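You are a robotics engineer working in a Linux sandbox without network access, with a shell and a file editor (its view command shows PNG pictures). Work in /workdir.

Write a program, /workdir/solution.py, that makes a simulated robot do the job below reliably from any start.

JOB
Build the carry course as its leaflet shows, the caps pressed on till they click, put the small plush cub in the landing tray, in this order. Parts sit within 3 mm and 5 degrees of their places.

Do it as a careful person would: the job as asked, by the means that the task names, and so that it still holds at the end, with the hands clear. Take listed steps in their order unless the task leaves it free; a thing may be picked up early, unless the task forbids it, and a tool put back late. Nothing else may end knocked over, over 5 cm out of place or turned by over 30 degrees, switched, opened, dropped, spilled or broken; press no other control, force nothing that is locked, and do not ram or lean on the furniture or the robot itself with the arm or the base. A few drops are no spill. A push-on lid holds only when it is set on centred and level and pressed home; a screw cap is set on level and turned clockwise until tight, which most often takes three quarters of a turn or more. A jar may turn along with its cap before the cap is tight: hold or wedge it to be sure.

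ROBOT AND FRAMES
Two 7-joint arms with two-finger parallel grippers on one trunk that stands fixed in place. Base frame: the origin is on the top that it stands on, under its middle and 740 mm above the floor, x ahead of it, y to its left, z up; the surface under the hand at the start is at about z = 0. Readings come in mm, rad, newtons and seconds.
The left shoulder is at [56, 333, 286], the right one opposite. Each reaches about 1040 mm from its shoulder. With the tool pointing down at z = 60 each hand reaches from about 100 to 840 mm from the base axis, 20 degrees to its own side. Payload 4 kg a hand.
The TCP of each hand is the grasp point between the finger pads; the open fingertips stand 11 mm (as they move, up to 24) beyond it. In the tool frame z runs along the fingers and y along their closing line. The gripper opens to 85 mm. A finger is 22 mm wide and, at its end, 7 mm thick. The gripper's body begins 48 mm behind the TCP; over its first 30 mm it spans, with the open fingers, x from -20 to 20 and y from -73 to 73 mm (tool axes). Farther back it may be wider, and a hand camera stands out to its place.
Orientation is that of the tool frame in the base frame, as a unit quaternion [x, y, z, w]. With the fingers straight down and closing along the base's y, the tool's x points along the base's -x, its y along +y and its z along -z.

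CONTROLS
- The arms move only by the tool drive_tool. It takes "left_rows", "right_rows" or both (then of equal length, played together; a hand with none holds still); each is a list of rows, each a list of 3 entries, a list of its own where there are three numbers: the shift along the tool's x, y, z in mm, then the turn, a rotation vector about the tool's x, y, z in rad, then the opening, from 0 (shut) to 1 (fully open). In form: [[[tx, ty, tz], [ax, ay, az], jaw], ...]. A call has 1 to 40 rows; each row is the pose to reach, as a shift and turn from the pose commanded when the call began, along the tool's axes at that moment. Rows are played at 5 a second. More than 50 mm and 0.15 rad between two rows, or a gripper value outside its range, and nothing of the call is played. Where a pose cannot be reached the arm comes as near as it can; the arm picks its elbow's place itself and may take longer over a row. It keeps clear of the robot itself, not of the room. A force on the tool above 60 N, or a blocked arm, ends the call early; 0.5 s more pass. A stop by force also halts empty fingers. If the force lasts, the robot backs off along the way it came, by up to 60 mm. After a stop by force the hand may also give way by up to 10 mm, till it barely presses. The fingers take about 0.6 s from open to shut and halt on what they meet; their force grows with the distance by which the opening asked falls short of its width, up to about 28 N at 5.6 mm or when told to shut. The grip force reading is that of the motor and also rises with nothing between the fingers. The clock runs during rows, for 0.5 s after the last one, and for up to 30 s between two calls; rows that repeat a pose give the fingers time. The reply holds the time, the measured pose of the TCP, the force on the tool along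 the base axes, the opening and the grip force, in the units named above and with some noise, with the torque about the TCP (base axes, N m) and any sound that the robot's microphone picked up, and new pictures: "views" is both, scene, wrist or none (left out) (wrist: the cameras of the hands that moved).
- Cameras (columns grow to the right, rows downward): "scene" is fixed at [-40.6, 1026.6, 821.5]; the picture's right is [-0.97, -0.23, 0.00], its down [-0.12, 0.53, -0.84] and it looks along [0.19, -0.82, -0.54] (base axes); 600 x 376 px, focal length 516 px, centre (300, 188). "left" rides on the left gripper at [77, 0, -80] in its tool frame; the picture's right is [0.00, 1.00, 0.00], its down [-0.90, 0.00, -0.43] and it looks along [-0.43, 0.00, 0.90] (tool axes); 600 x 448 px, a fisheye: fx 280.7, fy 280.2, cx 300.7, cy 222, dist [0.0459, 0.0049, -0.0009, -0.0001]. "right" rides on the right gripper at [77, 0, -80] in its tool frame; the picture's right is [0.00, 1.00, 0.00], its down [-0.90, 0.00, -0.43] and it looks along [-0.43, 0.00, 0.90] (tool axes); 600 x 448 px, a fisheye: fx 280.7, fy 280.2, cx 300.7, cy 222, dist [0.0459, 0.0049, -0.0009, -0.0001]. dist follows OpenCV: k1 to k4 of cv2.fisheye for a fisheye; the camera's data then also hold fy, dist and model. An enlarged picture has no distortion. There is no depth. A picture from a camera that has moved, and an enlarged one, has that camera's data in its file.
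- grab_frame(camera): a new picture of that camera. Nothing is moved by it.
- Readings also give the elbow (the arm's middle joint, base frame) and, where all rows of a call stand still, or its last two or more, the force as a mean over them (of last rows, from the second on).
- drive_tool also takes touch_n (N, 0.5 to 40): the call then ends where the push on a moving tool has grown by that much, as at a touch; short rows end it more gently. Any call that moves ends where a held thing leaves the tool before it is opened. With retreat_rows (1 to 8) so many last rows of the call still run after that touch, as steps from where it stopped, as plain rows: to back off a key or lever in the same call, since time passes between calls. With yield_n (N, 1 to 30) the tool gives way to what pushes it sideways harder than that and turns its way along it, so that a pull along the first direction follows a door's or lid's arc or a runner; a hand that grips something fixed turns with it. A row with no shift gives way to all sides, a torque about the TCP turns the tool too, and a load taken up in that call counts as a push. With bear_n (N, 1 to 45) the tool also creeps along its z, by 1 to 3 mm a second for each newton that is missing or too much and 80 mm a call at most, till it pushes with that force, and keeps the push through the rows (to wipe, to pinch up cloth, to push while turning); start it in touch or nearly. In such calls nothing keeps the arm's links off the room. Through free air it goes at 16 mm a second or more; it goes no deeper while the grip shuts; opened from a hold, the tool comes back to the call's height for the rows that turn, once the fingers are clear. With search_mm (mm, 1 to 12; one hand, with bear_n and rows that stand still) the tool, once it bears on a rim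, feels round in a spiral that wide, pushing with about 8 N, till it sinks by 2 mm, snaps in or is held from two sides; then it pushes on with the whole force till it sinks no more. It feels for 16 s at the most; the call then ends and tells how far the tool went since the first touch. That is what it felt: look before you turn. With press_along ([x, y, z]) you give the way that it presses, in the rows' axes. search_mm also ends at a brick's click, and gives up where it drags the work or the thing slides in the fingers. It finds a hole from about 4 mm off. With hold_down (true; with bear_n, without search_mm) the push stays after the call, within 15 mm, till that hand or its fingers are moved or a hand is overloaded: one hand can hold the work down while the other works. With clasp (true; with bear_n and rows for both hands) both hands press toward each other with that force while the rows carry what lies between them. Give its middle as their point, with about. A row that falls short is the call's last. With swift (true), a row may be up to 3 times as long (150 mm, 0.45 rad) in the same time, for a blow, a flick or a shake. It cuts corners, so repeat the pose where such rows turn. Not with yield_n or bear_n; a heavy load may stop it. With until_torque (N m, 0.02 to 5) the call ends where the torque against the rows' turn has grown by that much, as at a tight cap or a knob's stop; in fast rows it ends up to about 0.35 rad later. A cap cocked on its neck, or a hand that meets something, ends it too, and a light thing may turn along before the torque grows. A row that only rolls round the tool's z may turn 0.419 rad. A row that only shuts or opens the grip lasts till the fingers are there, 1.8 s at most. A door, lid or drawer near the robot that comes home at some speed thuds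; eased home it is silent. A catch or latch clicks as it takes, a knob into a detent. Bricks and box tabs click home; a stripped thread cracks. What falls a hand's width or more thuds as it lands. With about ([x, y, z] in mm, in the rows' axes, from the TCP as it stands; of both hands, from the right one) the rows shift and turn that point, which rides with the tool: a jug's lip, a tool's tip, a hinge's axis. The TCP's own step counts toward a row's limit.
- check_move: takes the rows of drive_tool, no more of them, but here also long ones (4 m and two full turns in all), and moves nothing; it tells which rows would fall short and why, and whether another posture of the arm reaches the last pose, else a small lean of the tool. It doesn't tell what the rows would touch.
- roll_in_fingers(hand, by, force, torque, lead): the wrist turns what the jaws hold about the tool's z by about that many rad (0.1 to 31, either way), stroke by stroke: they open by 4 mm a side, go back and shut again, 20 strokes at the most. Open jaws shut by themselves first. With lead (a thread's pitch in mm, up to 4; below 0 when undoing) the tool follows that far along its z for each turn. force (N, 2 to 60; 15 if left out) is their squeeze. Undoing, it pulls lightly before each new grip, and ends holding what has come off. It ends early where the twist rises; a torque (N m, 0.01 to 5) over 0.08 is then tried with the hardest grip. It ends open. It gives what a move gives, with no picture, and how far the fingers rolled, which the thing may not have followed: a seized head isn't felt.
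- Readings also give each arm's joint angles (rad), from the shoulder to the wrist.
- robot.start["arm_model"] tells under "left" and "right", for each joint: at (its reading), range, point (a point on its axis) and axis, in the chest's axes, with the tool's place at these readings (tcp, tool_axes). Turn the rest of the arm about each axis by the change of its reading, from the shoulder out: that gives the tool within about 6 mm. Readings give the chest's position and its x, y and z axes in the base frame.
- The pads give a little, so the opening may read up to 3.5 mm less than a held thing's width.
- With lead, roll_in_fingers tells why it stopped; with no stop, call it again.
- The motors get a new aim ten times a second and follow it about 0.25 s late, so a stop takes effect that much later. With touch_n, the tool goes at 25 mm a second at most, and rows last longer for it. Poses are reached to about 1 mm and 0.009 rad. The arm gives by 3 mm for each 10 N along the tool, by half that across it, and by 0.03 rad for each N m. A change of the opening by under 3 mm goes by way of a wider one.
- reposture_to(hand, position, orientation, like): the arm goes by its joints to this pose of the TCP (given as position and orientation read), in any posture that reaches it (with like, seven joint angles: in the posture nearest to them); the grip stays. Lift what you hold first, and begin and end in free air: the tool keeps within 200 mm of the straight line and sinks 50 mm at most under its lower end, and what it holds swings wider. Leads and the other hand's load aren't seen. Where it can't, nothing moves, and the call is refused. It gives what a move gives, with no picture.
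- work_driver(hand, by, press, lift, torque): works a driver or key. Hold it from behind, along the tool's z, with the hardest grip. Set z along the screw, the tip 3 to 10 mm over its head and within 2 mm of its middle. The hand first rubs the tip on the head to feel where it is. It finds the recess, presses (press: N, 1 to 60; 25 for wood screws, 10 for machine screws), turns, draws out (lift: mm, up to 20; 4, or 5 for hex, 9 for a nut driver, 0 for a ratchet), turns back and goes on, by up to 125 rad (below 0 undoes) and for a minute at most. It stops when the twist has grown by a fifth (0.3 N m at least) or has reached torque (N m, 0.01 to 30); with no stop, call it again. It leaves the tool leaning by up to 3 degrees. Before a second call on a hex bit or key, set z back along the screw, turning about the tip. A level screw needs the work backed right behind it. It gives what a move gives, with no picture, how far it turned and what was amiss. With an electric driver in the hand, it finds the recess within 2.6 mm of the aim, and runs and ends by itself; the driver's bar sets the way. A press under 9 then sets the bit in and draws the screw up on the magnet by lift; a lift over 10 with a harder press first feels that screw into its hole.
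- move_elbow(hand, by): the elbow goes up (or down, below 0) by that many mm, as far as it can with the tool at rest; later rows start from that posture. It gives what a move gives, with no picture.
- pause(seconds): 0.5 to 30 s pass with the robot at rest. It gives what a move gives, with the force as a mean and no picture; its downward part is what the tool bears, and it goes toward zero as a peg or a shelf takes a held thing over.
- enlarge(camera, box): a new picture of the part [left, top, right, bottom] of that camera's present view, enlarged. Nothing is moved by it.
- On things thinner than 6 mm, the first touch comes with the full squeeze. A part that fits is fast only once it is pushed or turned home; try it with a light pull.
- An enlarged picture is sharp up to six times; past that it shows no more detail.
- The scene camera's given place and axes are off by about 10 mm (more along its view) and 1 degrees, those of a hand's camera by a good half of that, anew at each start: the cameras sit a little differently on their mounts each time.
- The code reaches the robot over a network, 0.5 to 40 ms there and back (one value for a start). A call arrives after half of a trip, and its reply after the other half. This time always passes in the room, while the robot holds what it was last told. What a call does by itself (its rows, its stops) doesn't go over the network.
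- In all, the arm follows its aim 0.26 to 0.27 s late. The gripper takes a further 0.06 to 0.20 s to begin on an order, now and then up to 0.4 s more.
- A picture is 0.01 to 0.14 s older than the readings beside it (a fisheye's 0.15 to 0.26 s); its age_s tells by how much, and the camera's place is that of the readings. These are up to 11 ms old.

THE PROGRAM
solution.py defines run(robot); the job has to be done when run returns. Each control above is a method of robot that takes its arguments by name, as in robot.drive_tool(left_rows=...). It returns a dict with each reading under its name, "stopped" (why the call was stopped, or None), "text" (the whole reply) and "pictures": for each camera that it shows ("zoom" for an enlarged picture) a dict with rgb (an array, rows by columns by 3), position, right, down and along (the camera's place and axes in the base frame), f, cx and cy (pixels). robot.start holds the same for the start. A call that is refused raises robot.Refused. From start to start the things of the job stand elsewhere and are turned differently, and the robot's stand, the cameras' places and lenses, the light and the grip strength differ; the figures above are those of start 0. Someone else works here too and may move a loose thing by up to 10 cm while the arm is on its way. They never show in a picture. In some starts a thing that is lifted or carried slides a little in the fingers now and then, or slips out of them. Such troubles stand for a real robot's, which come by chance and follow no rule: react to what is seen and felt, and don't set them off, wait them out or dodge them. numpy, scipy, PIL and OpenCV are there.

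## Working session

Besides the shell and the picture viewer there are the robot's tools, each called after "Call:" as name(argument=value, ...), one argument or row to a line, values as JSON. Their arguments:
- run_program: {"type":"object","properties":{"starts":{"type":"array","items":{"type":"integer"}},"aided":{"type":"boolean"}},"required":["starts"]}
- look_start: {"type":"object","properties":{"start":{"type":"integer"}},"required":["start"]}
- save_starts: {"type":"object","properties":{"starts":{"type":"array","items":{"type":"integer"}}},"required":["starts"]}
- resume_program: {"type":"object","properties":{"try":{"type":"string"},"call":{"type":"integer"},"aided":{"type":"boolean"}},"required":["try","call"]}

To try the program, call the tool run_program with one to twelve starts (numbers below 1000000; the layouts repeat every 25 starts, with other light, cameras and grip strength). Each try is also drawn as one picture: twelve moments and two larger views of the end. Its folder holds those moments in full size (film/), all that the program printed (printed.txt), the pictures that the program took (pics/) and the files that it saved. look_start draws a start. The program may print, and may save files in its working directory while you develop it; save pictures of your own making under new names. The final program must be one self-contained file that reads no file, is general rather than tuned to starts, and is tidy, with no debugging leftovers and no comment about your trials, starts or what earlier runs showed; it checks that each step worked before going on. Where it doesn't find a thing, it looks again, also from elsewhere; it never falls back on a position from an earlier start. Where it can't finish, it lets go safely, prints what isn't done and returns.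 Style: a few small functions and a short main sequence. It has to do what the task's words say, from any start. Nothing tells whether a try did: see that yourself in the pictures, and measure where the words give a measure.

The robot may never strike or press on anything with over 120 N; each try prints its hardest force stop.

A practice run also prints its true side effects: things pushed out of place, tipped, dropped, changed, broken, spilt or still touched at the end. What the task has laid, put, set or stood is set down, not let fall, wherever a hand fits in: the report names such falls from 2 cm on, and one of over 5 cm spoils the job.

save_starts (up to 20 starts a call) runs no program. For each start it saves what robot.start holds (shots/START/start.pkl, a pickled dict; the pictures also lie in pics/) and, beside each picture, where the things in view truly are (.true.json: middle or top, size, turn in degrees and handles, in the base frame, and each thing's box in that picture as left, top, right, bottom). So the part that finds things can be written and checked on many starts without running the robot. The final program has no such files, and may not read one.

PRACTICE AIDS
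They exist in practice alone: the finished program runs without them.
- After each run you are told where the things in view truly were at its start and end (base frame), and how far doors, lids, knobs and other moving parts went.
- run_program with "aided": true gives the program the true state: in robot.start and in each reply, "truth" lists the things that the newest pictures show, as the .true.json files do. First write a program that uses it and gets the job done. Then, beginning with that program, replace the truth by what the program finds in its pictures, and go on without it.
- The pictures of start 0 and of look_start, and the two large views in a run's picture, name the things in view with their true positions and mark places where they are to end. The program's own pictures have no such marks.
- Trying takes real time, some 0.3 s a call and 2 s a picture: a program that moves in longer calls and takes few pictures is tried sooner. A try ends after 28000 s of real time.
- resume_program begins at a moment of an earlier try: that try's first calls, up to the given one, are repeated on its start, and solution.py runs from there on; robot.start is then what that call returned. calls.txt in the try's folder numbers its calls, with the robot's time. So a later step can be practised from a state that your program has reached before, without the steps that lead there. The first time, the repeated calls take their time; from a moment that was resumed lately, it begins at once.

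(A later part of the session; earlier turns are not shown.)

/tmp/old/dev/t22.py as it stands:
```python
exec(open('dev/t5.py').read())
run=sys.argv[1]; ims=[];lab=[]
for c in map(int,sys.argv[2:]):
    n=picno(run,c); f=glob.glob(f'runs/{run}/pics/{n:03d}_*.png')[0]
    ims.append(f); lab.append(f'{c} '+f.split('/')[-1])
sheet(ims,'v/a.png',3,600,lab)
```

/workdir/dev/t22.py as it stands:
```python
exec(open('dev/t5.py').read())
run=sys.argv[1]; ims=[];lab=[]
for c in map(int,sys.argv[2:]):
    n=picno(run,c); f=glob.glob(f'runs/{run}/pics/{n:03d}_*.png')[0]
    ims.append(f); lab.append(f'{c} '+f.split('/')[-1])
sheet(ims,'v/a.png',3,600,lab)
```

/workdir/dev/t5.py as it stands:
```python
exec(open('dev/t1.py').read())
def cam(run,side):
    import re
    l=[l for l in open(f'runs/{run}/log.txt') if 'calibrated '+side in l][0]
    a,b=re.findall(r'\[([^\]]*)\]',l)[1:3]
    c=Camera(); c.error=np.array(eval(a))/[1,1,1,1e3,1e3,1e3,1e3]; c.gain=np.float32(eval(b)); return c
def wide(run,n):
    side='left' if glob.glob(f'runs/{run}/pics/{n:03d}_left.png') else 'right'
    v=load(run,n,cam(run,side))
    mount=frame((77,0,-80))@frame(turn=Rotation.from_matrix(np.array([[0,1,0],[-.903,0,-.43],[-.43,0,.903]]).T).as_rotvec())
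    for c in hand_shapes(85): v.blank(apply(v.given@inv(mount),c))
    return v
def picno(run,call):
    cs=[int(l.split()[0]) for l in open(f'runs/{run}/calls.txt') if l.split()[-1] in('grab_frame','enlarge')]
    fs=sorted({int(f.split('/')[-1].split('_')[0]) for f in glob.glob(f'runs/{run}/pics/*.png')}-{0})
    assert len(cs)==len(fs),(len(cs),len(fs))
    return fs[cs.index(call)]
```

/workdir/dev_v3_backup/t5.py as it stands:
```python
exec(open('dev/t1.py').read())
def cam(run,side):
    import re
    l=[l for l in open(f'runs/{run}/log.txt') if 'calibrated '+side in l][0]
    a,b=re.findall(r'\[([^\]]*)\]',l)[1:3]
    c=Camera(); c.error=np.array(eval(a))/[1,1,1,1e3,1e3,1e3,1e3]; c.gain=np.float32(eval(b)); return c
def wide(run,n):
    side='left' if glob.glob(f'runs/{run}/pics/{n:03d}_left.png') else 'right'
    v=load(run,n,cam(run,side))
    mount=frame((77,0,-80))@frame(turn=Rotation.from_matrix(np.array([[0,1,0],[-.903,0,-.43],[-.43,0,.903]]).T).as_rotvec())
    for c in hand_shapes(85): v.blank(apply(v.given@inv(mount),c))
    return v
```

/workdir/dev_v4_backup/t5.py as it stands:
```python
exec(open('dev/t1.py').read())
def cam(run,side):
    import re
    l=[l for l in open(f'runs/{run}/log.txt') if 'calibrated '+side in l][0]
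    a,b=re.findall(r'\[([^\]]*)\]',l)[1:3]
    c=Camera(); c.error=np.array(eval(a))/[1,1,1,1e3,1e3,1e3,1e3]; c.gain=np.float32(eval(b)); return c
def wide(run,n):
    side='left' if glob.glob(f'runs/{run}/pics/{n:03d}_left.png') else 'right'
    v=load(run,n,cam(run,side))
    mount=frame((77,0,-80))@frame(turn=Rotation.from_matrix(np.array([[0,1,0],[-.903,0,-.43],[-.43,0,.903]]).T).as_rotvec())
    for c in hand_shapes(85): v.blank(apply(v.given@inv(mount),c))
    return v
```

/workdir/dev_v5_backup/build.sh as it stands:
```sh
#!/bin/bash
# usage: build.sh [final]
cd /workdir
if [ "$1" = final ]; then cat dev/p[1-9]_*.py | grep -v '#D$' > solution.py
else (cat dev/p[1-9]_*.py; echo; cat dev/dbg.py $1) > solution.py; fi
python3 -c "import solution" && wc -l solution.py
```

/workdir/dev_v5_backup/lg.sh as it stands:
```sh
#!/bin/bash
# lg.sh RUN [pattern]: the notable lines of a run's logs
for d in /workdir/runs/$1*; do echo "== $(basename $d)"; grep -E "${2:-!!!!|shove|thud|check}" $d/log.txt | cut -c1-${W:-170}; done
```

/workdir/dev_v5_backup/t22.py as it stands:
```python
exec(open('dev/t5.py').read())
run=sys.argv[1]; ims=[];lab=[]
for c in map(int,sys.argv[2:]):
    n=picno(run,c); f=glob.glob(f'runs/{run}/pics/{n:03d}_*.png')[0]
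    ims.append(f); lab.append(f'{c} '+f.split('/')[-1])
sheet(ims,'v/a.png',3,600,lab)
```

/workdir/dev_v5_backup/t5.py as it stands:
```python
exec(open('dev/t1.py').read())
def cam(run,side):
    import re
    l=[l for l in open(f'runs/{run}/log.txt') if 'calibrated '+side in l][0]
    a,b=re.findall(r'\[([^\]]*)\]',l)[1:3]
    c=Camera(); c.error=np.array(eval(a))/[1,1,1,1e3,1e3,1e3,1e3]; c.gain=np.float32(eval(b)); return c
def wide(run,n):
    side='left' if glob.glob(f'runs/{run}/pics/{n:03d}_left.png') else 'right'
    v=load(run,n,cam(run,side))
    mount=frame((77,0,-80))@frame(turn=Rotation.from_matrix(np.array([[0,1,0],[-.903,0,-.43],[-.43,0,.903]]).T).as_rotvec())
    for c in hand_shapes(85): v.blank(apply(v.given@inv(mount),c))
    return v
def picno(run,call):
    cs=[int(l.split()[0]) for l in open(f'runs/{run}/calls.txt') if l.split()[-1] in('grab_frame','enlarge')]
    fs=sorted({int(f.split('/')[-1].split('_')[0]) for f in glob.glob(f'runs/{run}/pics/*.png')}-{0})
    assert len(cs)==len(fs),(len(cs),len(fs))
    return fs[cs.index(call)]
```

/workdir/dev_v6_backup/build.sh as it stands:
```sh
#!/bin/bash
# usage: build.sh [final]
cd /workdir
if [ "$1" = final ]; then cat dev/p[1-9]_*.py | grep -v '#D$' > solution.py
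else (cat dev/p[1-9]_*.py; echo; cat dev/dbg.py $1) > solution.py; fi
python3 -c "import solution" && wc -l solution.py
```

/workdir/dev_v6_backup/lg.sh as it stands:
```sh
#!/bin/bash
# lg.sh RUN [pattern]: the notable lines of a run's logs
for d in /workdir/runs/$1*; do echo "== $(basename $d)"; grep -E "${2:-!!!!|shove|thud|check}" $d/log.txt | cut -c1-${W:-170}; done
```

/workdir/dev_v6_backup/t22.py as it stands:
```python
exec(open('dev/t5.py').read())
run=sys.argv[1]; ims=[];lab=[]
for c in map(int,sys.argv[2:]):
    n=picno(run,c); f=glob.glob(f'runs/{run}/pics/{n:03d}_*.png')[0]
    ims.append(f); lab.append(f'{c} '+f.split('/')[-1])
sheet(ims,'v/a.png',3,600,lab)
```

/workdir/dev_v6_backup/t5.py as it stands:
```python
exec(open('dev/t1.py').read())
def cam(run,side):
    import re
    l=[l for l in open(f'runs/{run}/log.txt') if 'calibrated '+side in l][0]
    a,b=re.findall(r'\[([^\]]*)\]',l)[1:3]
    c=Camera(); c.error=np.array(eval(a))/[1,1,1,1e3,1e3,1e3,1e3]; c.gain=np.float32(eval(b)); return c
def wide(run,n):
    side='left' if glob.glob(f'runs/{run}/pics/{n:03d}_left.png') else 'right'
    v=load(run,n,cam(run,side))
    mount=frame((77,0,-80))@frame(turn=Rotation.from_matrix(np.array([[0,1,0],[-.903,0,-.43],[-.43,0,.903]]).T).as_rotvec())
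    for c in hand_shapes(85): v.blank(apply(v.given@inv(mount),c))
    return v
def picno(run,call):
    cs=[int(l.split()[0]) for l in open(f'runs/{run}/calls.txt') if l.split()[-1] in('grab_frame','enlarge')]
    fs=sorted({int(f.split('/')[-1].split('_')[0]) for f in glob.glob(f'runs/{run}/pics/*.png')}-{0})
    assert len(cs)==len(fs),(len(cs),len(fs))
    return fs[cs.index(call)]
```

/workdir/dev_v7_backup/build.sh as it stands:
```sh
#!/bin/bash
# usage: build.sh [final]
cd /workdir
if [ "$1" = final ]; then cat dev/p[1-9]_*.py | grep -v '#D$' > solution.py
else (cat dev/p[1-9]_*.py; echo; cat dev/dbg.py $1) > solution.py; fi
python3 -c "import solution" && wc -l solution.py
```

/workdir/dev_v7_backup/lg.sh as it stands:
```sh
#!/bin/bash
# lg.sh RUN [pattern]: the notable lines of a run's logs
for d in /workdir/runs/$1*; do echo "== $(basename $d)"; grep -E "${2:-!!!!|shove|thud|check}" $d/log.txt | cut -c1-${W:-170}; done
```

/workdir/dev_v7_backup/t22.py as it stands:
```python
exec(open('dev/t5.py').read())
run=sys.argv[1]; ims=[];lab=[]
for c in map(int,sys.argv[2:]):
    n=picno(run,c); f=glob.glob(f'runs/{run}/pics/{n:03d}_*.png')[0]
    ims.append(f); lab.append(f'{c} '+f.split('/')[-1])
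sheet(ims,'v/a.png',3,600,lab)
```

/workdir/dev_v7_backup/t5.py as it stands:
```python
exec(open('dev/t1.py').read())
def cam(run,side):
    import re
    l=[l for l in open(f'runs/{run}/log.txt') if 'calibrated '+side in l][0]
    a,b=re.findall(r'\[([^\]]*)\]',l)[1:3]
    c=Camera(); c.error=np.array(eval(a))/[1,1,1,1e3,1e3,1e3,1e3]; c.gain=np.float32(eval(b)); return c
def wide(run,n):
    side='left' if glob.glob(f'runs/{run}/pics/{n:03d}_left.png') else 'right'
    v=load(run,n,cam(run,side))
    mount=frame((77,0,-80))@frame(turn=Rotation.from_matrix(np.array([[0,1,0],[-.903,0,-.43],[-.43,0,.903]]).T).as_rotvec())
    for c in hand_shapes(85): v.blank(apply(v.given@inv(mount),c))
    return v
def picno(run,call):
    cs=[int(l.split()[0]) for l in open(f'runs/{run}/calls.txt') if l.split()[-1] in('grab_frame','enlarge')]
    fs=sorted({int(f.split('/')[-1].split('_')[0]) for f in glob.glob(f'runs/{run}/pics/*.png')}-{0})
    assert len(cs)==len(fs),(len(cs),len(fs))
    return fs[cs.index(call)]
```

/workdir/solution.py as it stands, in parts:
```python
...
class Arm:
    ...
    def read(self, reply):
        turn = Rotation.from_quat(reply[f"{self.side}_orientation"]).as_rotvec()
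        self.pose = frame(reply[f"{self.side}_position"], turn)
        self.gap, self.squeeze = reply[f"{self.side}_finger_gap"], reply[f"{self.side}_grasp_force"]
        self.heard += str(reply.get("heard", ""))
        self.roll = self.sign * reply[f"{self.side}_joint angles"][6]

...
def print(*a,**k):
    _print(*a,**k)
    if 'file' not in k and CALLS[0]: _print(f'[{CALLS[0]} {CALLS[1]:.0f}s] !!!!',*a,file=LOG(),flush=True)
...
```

Call:
run_program(
  starts=[311,336,361,334],
)

```text
start 311: the program ran to its end; ended at 905 s after 613 calls; force stops 0; side effects: none; picture: runs/035_start311/film.png
truly, at the start (base frame, mm): hurdle post middle [400.0, 322.0, 69.0], turned -90.0 degrees; hurdle post middle [400.0, 258.0, 69.0], turned -90.0 degrees; striped crossbar middle [325.0, 306.0, 6.0], turned -173.0 degrees; landing tray middle [340.0, -381.0, 17.0], turned 150.0 degrees; post cap middle [398.0, 220.0, 12.0], turned 143.0 degrees; post cap middle [466.0, -28.0, 11.0], turned -55.0 degrees; small plush cub middle [320.0, 122.0, 36.0]; landing tray top [340.0, -381.0, 4.0], turned 150.0 degrees; course leaflet middle [639.0, -47.0, 133.0], turned -84.0 degrees; black lab book middle [630.0, 340.0, 7.0], turned -87.0 degrees
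truly, at the end (base frame, mm): hurdle post middle [262.0, 0.0, 81.0], turned -120.0 degrees; hurdle post middle [378.0, 0.0, 81.0], turned -60.0 degrees; striped crossbar middle [320.0, 0.0, 127.0], turned -90.0 degrees; landing tray middle [320.0, -126.0, 33.0], turned 90.0 degrees; post cap middle [378.0, 0.0, 144.0], turned 162.0 degrees; post cap middle [262.0, 0.0, 144.0], turned -47.0 degrees; small plush cub middle [321.0, -122.0, 40.0]; landing tray top [320.0, -126.0, 20.0], turned -90.0 degrees
the cap is not in the fingers; trying again
The course is built and the cub lies in the tray.

start 336: the program ran to its end; ended at 658 s after 460 calls; force stops 0; side effects: none; picture: runs/035_start336/film.png
truly, at the start (base frame, mm): hurdle post middle [400.0, 322.0, 69.0], turned -90.0 degrees; hurdle post middle [400.0, 258.0, 69.0], turned -90.0 degrees; striped crossbar middle [325.0, 306.0, 6.0], turned -173.0 degrees; landing tray middle [340.0, -381.0, 17.0], turned 150.0 degrees; post cap middle [398.0, 220.0, 12.0], turned 143.0 degrees; post cap middle [466.0, -28.0, 11.0], turned -55.0 degrees; small plush cub middle [320.0, 122.0, 36.0]; landing tray top [340.0, -381.0, 4.0], turned 150.0 degrees; course leaflet middle [639.0, -47.0, 133.0], turned -84.0 degrees; black lab book middle [630.0, 340.0, 7.0], turned -87.0 degrees
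truly, at the end (base frame, mm): hurdle post middle [262.0, 0.0, 81.0], turned -120.0 degrees; hurdle post middle [378.0, 0.0, 81.0], turned -61.0 degrees; striped crossbar middle [320.0, 0.0, 127.0], turned -90.0 degrees; landing tray middle [320.0, -125.0, 33.0], turned 90.0 degrees; post cap middle [262.0, 0.0, 144.0], turned 104.0 degrees; post cap middle [377.0, 0.0, 144.0], turned 65.0 degrees; small plush cub middle [319.0, -120.0, 40.0]; landing tray top [320.0, -125.0, 20.0], turned -90.0 degrees
The course is built and the cub lies in the tray.

start 361: the program ran to its end; ended at 794 s after 543 calls; force stops 0; side effects: none; picture: runs/035_start361/film.png
truly, at the start (base frame, mm): hurdle post middle [400.0, 322.0, 69.0], turned -90.0 degrees; hurdle post middle [400.0, 258.0, 69.0], turned -90.0 degrees; striped crossbar middle [325.0, 306.0, 6.0], turned -173.0 degrees; landing tray middle [340.0, -381.0, 17.0], turned 150.0 degrees; post cap middle [398.0, 220.0, 12.0], turned 143.0 degrees; post cap middle [466.0, -28.0, 11.0], turned -55.0 degrees; small plush cub middle [320.0, 122.0, 36.0]; landing tray top [340.0, -381.0, 4.0], turned 150.0 degrees; course leaflet middle [639.0, -47.0, 133.0], turned -84.0 degrees; black lab book middle [630.0, 340.0, 7.0], turned -87.0 degrees
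truly, at the end (base frame, mm): hurdle post middle [262.0, 0.0, 81.0], turned -120.0 degrees; hurdle post middle [378.0, 0.0, 81.0], turned -60.0 degrees; striped crossbar middle [320.0, -1.0, 127.0], turned 90.0 degrees; landing tray middle [320.0, -125.0, 33.0], turned 90.0 degrees; post cap middle [262.0, 0.0, 144.0], turned 50.0 degrees; post cap middle [378.0, 0.0, 144.0], turned 13.0 degrees; small plush cub middle [321.0, -119.0, 40.0]; landing tray top [320.0, -125.0, 20.0], turned -90.0 degrees
the crossbar is not in the fingers; trying again
the cap is not in the fingers; trying again
The course is built and the cub lies in the tray.

start 334: the program ran to its end; ended at 602 s after 397 calls; force stops 0; side effects: none; picture: runs/035_start334/film.png
truly, at the start (base frame, mm): hurdle post middle [300.0, 322.0, 69.0], turned -90.0 degrees; hurdle post middle [300.0, 258.0, 69.0], turned -90.0 degrees; striped crossbar middle [343.0, 286.0, 6.0], turned 174.0 degrees; landing tray middle [253.0, -417.0, 17.0], turned -17.0 degrees; post cap middle [390.0, 98.0, 11.0], turned -23.0 degrees; post cap middle [-21.0, 306.0, 11.0], turned -90.0 degrees; small plush cub middle [220.0, 122.0, 36.0]; landing tray top [253.0, -417.0, 4.0], turned -17.0 degrees; black lab book middle [530.0, 340.0, 7.0], turned -87.0 degrees; course leaflet middle [527.0, -64.0, 133.0], turned -90.0 degrees
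truly, at the end (base frame, mm): hurdle post middle [162.0, 0.0, 81.0], turned -120.0 degrees; hurdle post middle [278.0, 0.0, 81.0], turned -60.0 degrees; striped crossbar middle [220.0, 0.0, 127.0], turned 90.0 degrees; landing tray middle [220.0, -125.0, 33.0], turned -90.0 degrees; post cap middle [278.0, 0.0, 144.0], turned -22.0 degrees; post cap middle [162.0, 0.0, 144.0], turned -2.0 degrees; small plush cub middle [219.0, -121.0, 40.0]; landing tray top [220.0, -125.0, 20.0], turned -90.0 degrees; white lab book middle [530.0, -450.0, 7.0], turned -94.0 degrees; black lab book middle [530.0, 340.0, 7.0], turned -87.0 degrees
The course is built and the cub lies in the tray.
```

```bash
cd /workdir; W=190 dev/lg.sh 035 'SHOVEWAYS|\] shove|!!!!|located cap'; dev/build.sh final
```

```text
== 035_start311
[191 253s] located cap (399.2,219.4,2.3 y0.0 t0.8) 0.79 (399.2,219.2,0.0 y-0.0 t0.0) 0.72
[191 253s] SHOVEWAYS tight 38 wide 38 (399.2,219.2,0.0 y-0.0 t0.0) (401.9,290.5,0.0 y89.9 t0.0) (320.3,-0.4,0.0 y-0.2 t0.0)
[191 253s] shove -4.78 (372.2,219.2,41.4 y180.0 t0.0) (427.2,219.2,41.4 y180.0 t0.0) False
[215 296s] located cap (466.4,-29.2,0.7 y-0.0 t0.5) 0.93 (466.4,-29.5,0.0 y-0.0 t0.0) 0.87
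[234 323s] !!!! the cap is not in the fingers; trying again
[253 346s] located cap (528.9,-124.2,10.0 y48.0 t86.0) 0.91 (529.1,-124.0,10.5 y47.7 t90.0) 0.79
[253 346s] SHOVEWAYS tight 365 wide 365 (529.1,-124.0,10.5 y47.7 t90.0) (401.9,290.5,0.0 y89.9 t0.0) (320.3,-0.4,0.0 y-0.2 t0.0)
[253 346s] shove 1.04 (537.4,-85.3,41.8 y-105.0 t17.2) (523.1,-138.5,41.8 y-105.0 t17.2) False
[280 404s] located cap (410.1,217.2,11.6 y7.3 t90.0) 0.9 (410.0,216.9,13.0 y8.6 t78.0) 0.74
[280 404s] SHOVEWAYS tight 252 wide 366 (410.0,216.9,13.0 y8.6 t78.0) (401.9,290.5,0.0 y89.9 t0.0) (320.3,-0.4,0.0 y-0.2 t0.0)
[280 404s] shove -5.96 (390.8,211.5,42.3 y180.0 t17.2) (425.8,211.5,42.3 y180.0 t17.2) False
[308 461s] located cap (437.1,219.9,14.2 y4.6 t78.2) 0.97 (437.2,219.9,13.0 y4.8 t78.0) 0.99
[352 531s] located cap (470.9,128.8,13.4 y-89.6 t76.9) 0.96 (471.0,128.8,13.0 y-89.7 t78.0) 0.92
[386 580s] located cap (471.4,-1.5,-0.5 y-0.0 t1.4) 0.78 (471.3,-0.9,0.0 y-0.0 t0.0) 0.78
[425 630s] located cap (517.6,-167.6,10.1 y46.2 t88.9) 0.96 (517.5,-167.0,10.5 y46.1 t90.0) 0.9
[467 697s] located cap (469.5,-133.5,8.9 y89.1 t87.2) 0.91 (469.3,-132.7,10.5 y88.0 t90.0) 0.81
[513 765s] located cap (130.5,-126.3,2.9 y-0.0 t1.5) 0.99 (128.2,-125.9,0.0 y-0.0 t0.0) 0.88
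[609 897s] !!!! The course is built and the cub lies in the tray.
== 035_start334
[152 217s] SHOVEWAYS tight 548 wide 577 (343.6,285.9,0.0 y83.4 t0.0) (302.1,291.0,0.0 y89.9 t0.0) (219.8,-0.3,0.0 y-0.2 t0.0)
[152 217s] shove -4.9 (342.0,291.6,36.0 y105.0 t0.0) (356.3,238.5,36.0 y105.0 t0.0) True
[212 309s] located cap (390.5,97.3,1.6 y0.0 t0.9) 0.98 (390.5,97.2,0.0 y-0.0 t0.0) 0.95
[279 413s] located cap (-21.6,304.0,2.7 y0.0 t0.8) 0.93 (-23.0,306.4,0.0 y-0.0 t0.0) 0.76
[393 593s] !!!! The course is built and the cub lies in the tray.
== 035_start336
[192 256s] located cap (398.6,220.5,3.9 y0.5 t1.2) 0.74 (398.5,220.3,0.0 y-0.0 t0.0) 0.53
[192 256s] SHOVEWAYS tight 37 wide 37 (398.5,220.3,0.0 y-0.0 t0.0) (401.2,291.0,0.0 y90.2 t0.0) (319.8,0.5,0.0 y-0.1 t0.0)
[192 256s] shove -4.59 (371.5,220.3,41.4 y180.0 t0.0) (426.5,220.3,41.4 y180.0 t0.0) False
[216 296s] located cap (466.1,-28.8,0.1 y-0.0 t1.5) 0.96 (466.0,-28.6,0.0 y-0.0 t0.0) 0.98
[256 345s] located cap (411.5,219.6,12.7 y-2.0 t76.9) 0.9 (411.4,219.6,13.0 y-2.1 t78.0) 0.88
[256 345s] SHOVEWAYS tight 367 wide 459 (411.4,219.6,13.0 y-2.1 t78.0) (401.2,291.0,0.0 y90.2 t0.0) (319.8,0.5,0.0 y-0.1 t0.0)
[256 345s] shove -2.07 (392.2,212.1,42.3 y180.0 t17.2) (427.2,212.1,42.3 y180.0 t17.2) False
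[284 405s] located cap (437.2,220.4,12.8 y4.1 t77.8) 0.97 (437.2,220.4,13.0 y4.2 t78.0) 0.95
[320 455s] located cap (469.7,130.5,13.8 y-90.0 t77.8) 1.0 (469.8,130.3,13.0 y-89.9 t78.0) 0.99
[354 506s] located cap (469.5,1.9,2.0 y-0.0 t1.5) 0.98 (469.6,1.3,0.0 y-0.0 t0.0) 0.84
[456 650s] !!!! The course is built and the cub lies in the tray.
== 035_start361
[167 225s] !!!! the crossbar is not in the fingers; trying again
[236 324s] located cap (399.3,220.5,2.6 y-0.0 t0.5) 0.79 (399.3,220.4,0.0 y-0.0 t0.0) 0.65
[236 324s] SHOVEWAYS tight 35 wide 35 (399.3,220.4,0.0 y-0.0 t0.0) (402.1,291.7,0.0 y90.0 t0.0) (320.9,0.6,0.0 y-0.1 t0.0)
[236 324s] shove -4.72 (372.3,220.4,41.4 y180.0 t0.0) (427.3,220.4,41.4 y180.0 t0.0) False
[260 364s] located cap (467.1,-27.9,0.5 y-0.0 t1.2) 0.96 (467.1,-28.0,0.0 y-0.0 t0.0) 0.97
[297 409s] located cap (411.3,218.0,11.3 y5.1 t88.5) 0.83 (411.2,218.1,10.5 y5.5 t90.0) 0.74
[297 409s] SHOVEWAYS tight 385 wide 416 (411.2,218.1,10.5 y5.5 t90.0) (402.1,291.7,0.0 y90.0 t0.0) (320.9,0.6,0.0 y-0.1 t0.0)
[297 409s] shove -2.14 (392.2,212.0,41.8 y180.0 t17.2) (427.2,212.0,41.8 y180.0 t17.2) False
[325 467s] located cap (438.3,220.3,13.7 y4.0 t78.7) 0.99 (438.4,220.4,13.0 y4.1 t78.0) 0.99
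[369 531s] located cap (297.0,290.3,13.9 y60.0 t79.3) 0.97 (296.7,290.7,13.0 y60.4 t78.0) 0.96
[405 589s] located cap (244.0,363.7,2.0 y-0.0 t0.3) 0.93 (243.1,364.4,0.0 y-0.0 t0.0) 0.9
[418 605s] !!!! the cap is not in the fingers; trying again
[437 634s] located cap (241.6,361.7,0.9 y0.0 t0.8) 0.96 (241.5,362.4,0.0 y-0.0 t0.0) 0.97
[539 786s] !!!! The course is built and the cub lies in the tray.
1335 solution.py
```

Call:
run_program(
  starts=[20,21,22,23,24],
)

```text
start 20: the program ran to its end; ended at 480 s after 354 calls; force stops 0; side effects: none; picture: runs/036_start20/film.png
truly, at the start (base frame, mm): hurdle post middle [400.0, 322.0, 69.0], turned -90.0 degrees; hurdle post middle [400.0, 258.0, 69.0], turned -90.0 degrees; striped crossbar middle [277.0, 324.0, 6.0], turned -94.0 degrees; landing tray middle [227.0, -314.0, 17.0], turned 148.0 degrees; post cap middle [461.0, 133.0, 11.0], turned 95.0 degrees; post cap middle [183.0, 178.0, 11.0], turned -45.0 degrees; small plush cub middle [320.0, 122.0, 36.0]; landing tray top [227.0, -314.0, 4.0], turned 148.0 degrees; black lab book middle [630.0, 340.0, 7.0], turned -87.0 degrees; course leaflet middle [628.0, -79.0, 133.0], turned -90.0 degrees
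truly, at the end (base frame, mm): hurdle post middle [262.0, 0.0, 81.0], turned -150.0 degrees; hurdle post middle [378.0, 0.0, 81.0], turned -60.0 degrees; striped crossbar middle [319.0, -1.0, 127.0], turned -90.0 degrees; landing tray middle [320.0, -126.0, 33.0], turned 90.0 degrees; post cap middle [377.0, 0.0, 144.0], turned 5.0 degrees; post cap middle [262.0, 0.0, 144.0], turned 44.0 degrees; small plush cub middle [320.0, -120.0, 40.0]; landing tray top [320.0, -126.0, 20.0], turned -90.0 degrees
The course is built and the cub lies in the tray.

start 21: the program ran to its end; ended at 596 s after 414 calls; force stops 0; side effects: none; picture: runs/036_start21/film.png
truly, at the start (base frame, mm): hurdle post middle [400.0, 322.0, 69.0], turned -90.0 degrees; hurdle post middle [400.0, 258.0, 69.0], turned -90.0 degrees; striped crossbar middle [251.0, 381.0, 6.0], turned -72.0 degrees; landing tray middle [236.0, -390.0, 17.0], turned -67.0 degrees; post cap middle [96.0, 183.0, 11.0], turned -78.0 degrees; post cap middle [448.0, 303.0, 11.0], turned -97.0 degrees; small plush cub middle [320.0, 122.0, 36.0]; landing tray top [236.0, -390.0, 4.0], turned -67.0 degrees; course leaflet middle [540.0, -55.0, 133.0], turned -87.0 degrees; black lab book middle [630.0, 340.0, 7.0], turned -87.0 degrees
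truly, at the end (base frame, mm): hurdle post middle [262.0, 0.0, 81.0], turned -120.0 degrees; hurdle post middle [378.0, 0.0, 81.0], turned -60.0 degrees; striped crossbar middle [320.0, 0.0, 127.0], turned 90.0 degrees; landing tray middle [320.0, -125.0, 33.0], turned -90.0 degrees; post cap middle [262.0, 0.0, 144.0], turned -17.0 degrees; post cap middle [378.0, 0.0, 144.0], turned -157.0 degrees; small plush cub middle [319.0, -122.0, 40.0]; landing tray top [320.0, -125.0, 20.0], turned -90.0 degrees
the crossbar is not in the fingers; trying again
The course is built and the cub lies in the tray.

start 22: the program ran to its end; ended at 686 s after 480 calls; force stops 0; side effects: none; picture: runs/036_start22/film.png
truly, at the start (base frame, mm): hurdle post middle [400.0, 322.0, 69.0], turned -90.0 degrees; hurdle post middle [400.0, 258.0, 69.0], turned -90.0 degrees; striped crossbar middle [145.0, 329.0, 6.0], turned -173.0 degrees; landing tray middle [231.0, -361.0, 17.0], turned -37.0 degrees; post cap middle [457.0, 102.0, 11.0], turned -139.0 degrees; post cap middle [141.0, 102.0, 11.0], turned -153.0 degrees; small plush cub middle [320.0, 122.0, 36.0]; landing tray top [231.0, -361.0, 4.0], turned -37.0 degrees; course leaflet middle [619.0, -33.0, 133.0], turned -84.0 degrees; black lab book middle [630.0, 340.0, 7.0], turned -87.0 degrees
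truly, at the end (base frame, mm): hurdle post middle [262.0, -1.0, 81.0], turned -150.0 degrees; hurdle post middle [378.0, -1.0, 81.0], turned -60.0 degrees; striped crossbar middle [320.0, -1.0, 127.0], turned 90.0 degrees; landing tray middle [319.0, -125.0, 33.0], turned -90.0 degrees; post cap middle [378.0, -1.0, 144.0], turned -138.0 degrees; post cap middle [262.0, -1.0, 144.0], turned -67.0 degrees; small plush cub middle [321.0, -122.0, 40.0]; landing tray top [319.0, -125.0, 20.0], turned -90.0 degrees
the crossbar is not in the fingers; trying again
the crossbar does not go into its place; trying again
The course is built and the cub lies in the tray.

start 23: the program ran to its end; ended at 450 s after 335 calls; force stops 0; side effects: none; picture: runs/036_start23/film.png
truly, at the start (base frame, mm): hurdle post middle [400.0, 322.0, 69.0], turned -90.0 degrees; hurdle post middle [400.0, 258.0, 69.0], turned -90.0 degrees; striped crossbar middle [251.0, 350.0, 6.0], turned 92.0 degrees; landing tray middle [330.0, -357.0, 17.0], turned 171.0 degrees; post cap middle [189.0, 124.0, 11.0], turned 26.0 degrees; post cap middle [79.0, 216.0, 11.0], turned 78.0 degrees; small plush cub middle [320.0, 122.0, 36.0]; landing tray top [330.0, -357.0, 4.0], turned 171.0 degrees; course leaflet middle [611.0, -85.0, 133.0], turned -80.0 degrees; black lab book middle [630.0, 340.0, 7.0], turned -87.0 degrees
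truly, at the end (base frame, mm): hurdle post middle [262.0, 0.0, 81.0], turned -120.0 degrees; hurdle post middle [378.0, 0.0, 81.0], turned -60.0 degrees; striped crossbar middle [320.0, 0.0, 127.0], turned 90.0 degrees; landing tray middle [320.0, -125.0, 33.0], turned 90.0 degrees; post cap middle [377.0, 0.0, 144.0], turned 27.0 degrees; post cap middle [262.0, 0.0, 144.0], turned 108.0 degrees; small plush cub middle [321.0, -123.0, 40.0]; landing tray top [320.0, -125.0, 20.0], turned -90.0 degrees
The course is built and the cub lies in the tray.

start 24: the program ran to its end; ended at 548 s after 377 calls; force stops 0; side effects: none; picture: runs/036_start24/film.png
truly, at the start (base frame, mm): hurdle post middle [400.0, 322.0, 69.0], turned -90.0 degrees; hurdle post middle [400.0, 258.0, 69.0], turned -90.0 degrees; striped crossbar middle [244.0, 365.0, 6.0], turned 11.0 degrees; landing tray middle [282.0, -327.0, 17.0], turned -35.0 degrees; post cap middle [164.0, 242.0, 11.0], turned 90.0 degrees; post cap middle [203.0, 19.0, 11.0], turned 38.0 degrees; small plush cub middle [320.0, 122.0, 36.0]; landing tray top [282.0, -327.0, 4.0], turned -35.0 degrees; course leaflet middle [612.0, -42.0, 133.0], turned -83.0 degrees; black lab book middle [630.0, 340.0, 7.0], turned -87.0 degrees
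truly, at the end (base frame, mm): hurdle post middle [262.0, -1.0, 81.0], turned -149.0 degrees; hurdle post middle [378.0, 0.0, 81.0], turned -47.0 degrees; striped crossbar middle [320.0, 0.0, 127.0], turned -90.0 degrees; landing tray middle [320.0, -125.0, 33.0], turned -90.0 degrees; post cap middle [262.0, -1.0, 144.0], turned -150.0 degrees; post cap middle [378.0, 0.0, 144.0], turned 8.0 degrees; small plush cub middle [319.0, -121.0, 40.0]; landing tray top [320.0, -125.0, 20.0], turned -90.0 degrees
the post is not in the fingers; trying again
The course is built and the cub lies in the tray.
```

View /workdir/runs/036_start22/film.png

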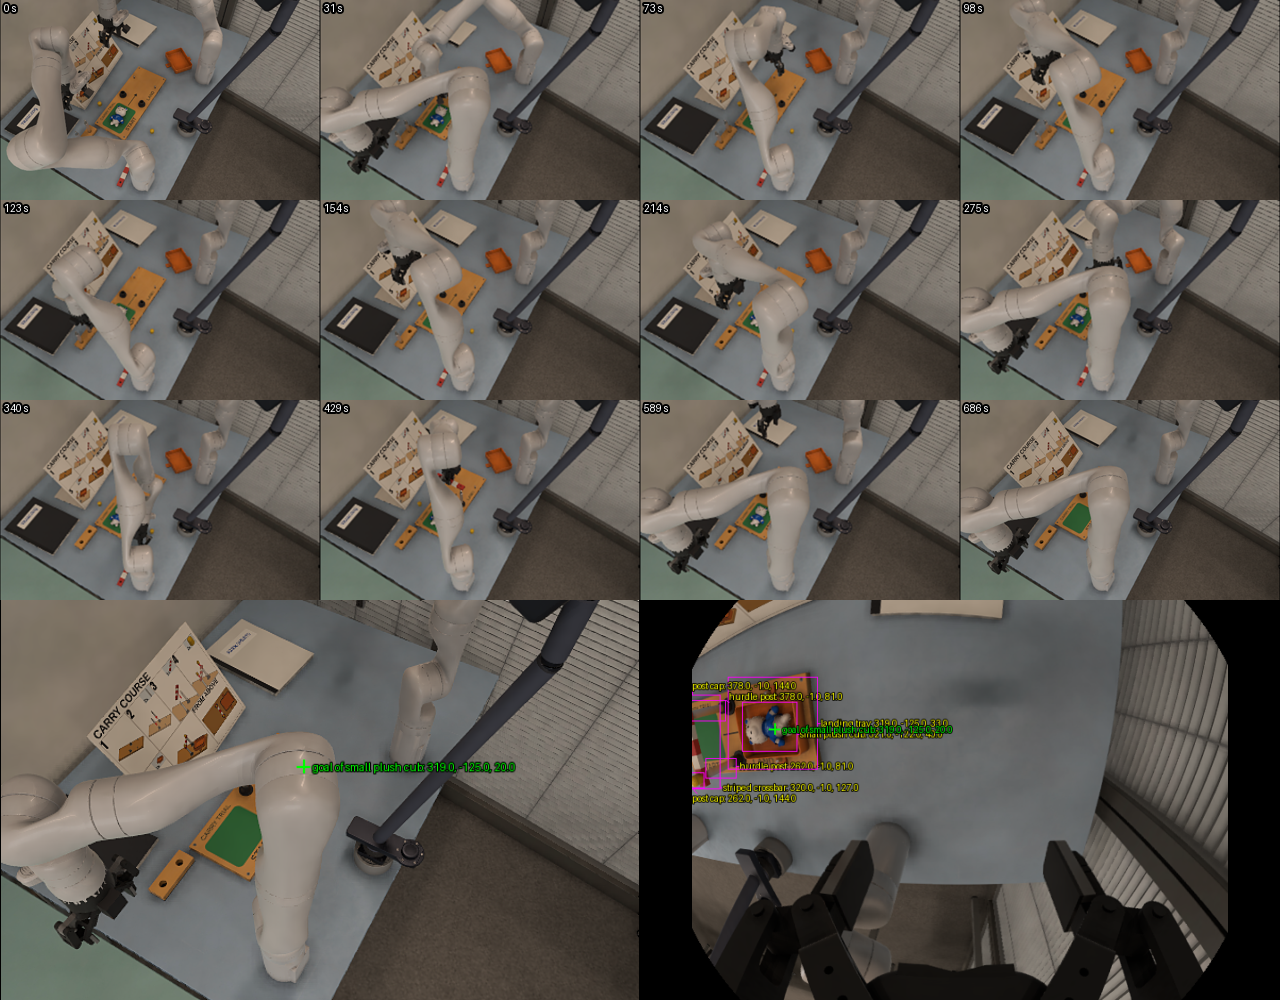

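```bash
cd /workdir; cp solution.py dev_v7_backup/solution_036.py; python3 - <<'E'
exec(open('dev/t5.py').read())
run='036_start22'
calls=[l.split() for l in open(f'runs/{run}/calls.txt')]
pc=[int(c[0]) for c in calls if len(c)>3 and c[3] in('enlarge','grab_frame')]
print([(int(c[0]),c[1]) for c in calls if len(c)>3 and c[3] in('enlarge','grab_frame') and 140<int(c[0])<300])
E
```

```text
[(146, '202.4'), (152, '208.2'), (154, '212.7'), (157, '215.0'), (177, '244.8'), (181, '250.1'), (194, '275.9'), (196, '280.0'), (198, '281.2'), (200, '282.4'), (202, '284.1'), (204, '285.3'), (207, '287.9'), (214, '304.5'), (216, '308.9'), (218, '310.1'), (221, '312.5'), (242, '342.4'), (246, '347.5'), (253, '356.6'), (257, '361.6'), (269, '389.9'), (271, '394.6'), (274, '396.9'), (286, '417.5'), (290, '423.0'), (297, '429.3')]
```

```bash
cd /workdir; python3 dev/t22.py 036_start22 177 181 194 221 246 253 257 290 297; sed -n '246,268p' runs/036_start22/calls.txt | tr '\n' ';'
```

```text
246 347.5 s enlarge;247 348.7 s drive_tool;248 350.9 s drive_tool;249 350.9 s check_move;250 354.6 s drive_tool;251 355.4 s drive_tool;252 356.6 s drive_tool;253 356.6 s enlarge;254 358.4 s drive_tool;255 360.4 s drive_tool;256 361.5 s drive_tool;257 361.6 s enlarge;258 367.1 s drive_tool;259 368.9 s drive_tool;260 369.9 s drive_tool;261 372.4 s drive_tool;262 372.4 s check_move;263 373.8 s drive_tool;264 375.1 s drive_tool;265 380.2 s reposture_to;266 380.9 s drive_tool;267 388.8 s reposture_to;268 389.9 s drive_tool;
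```

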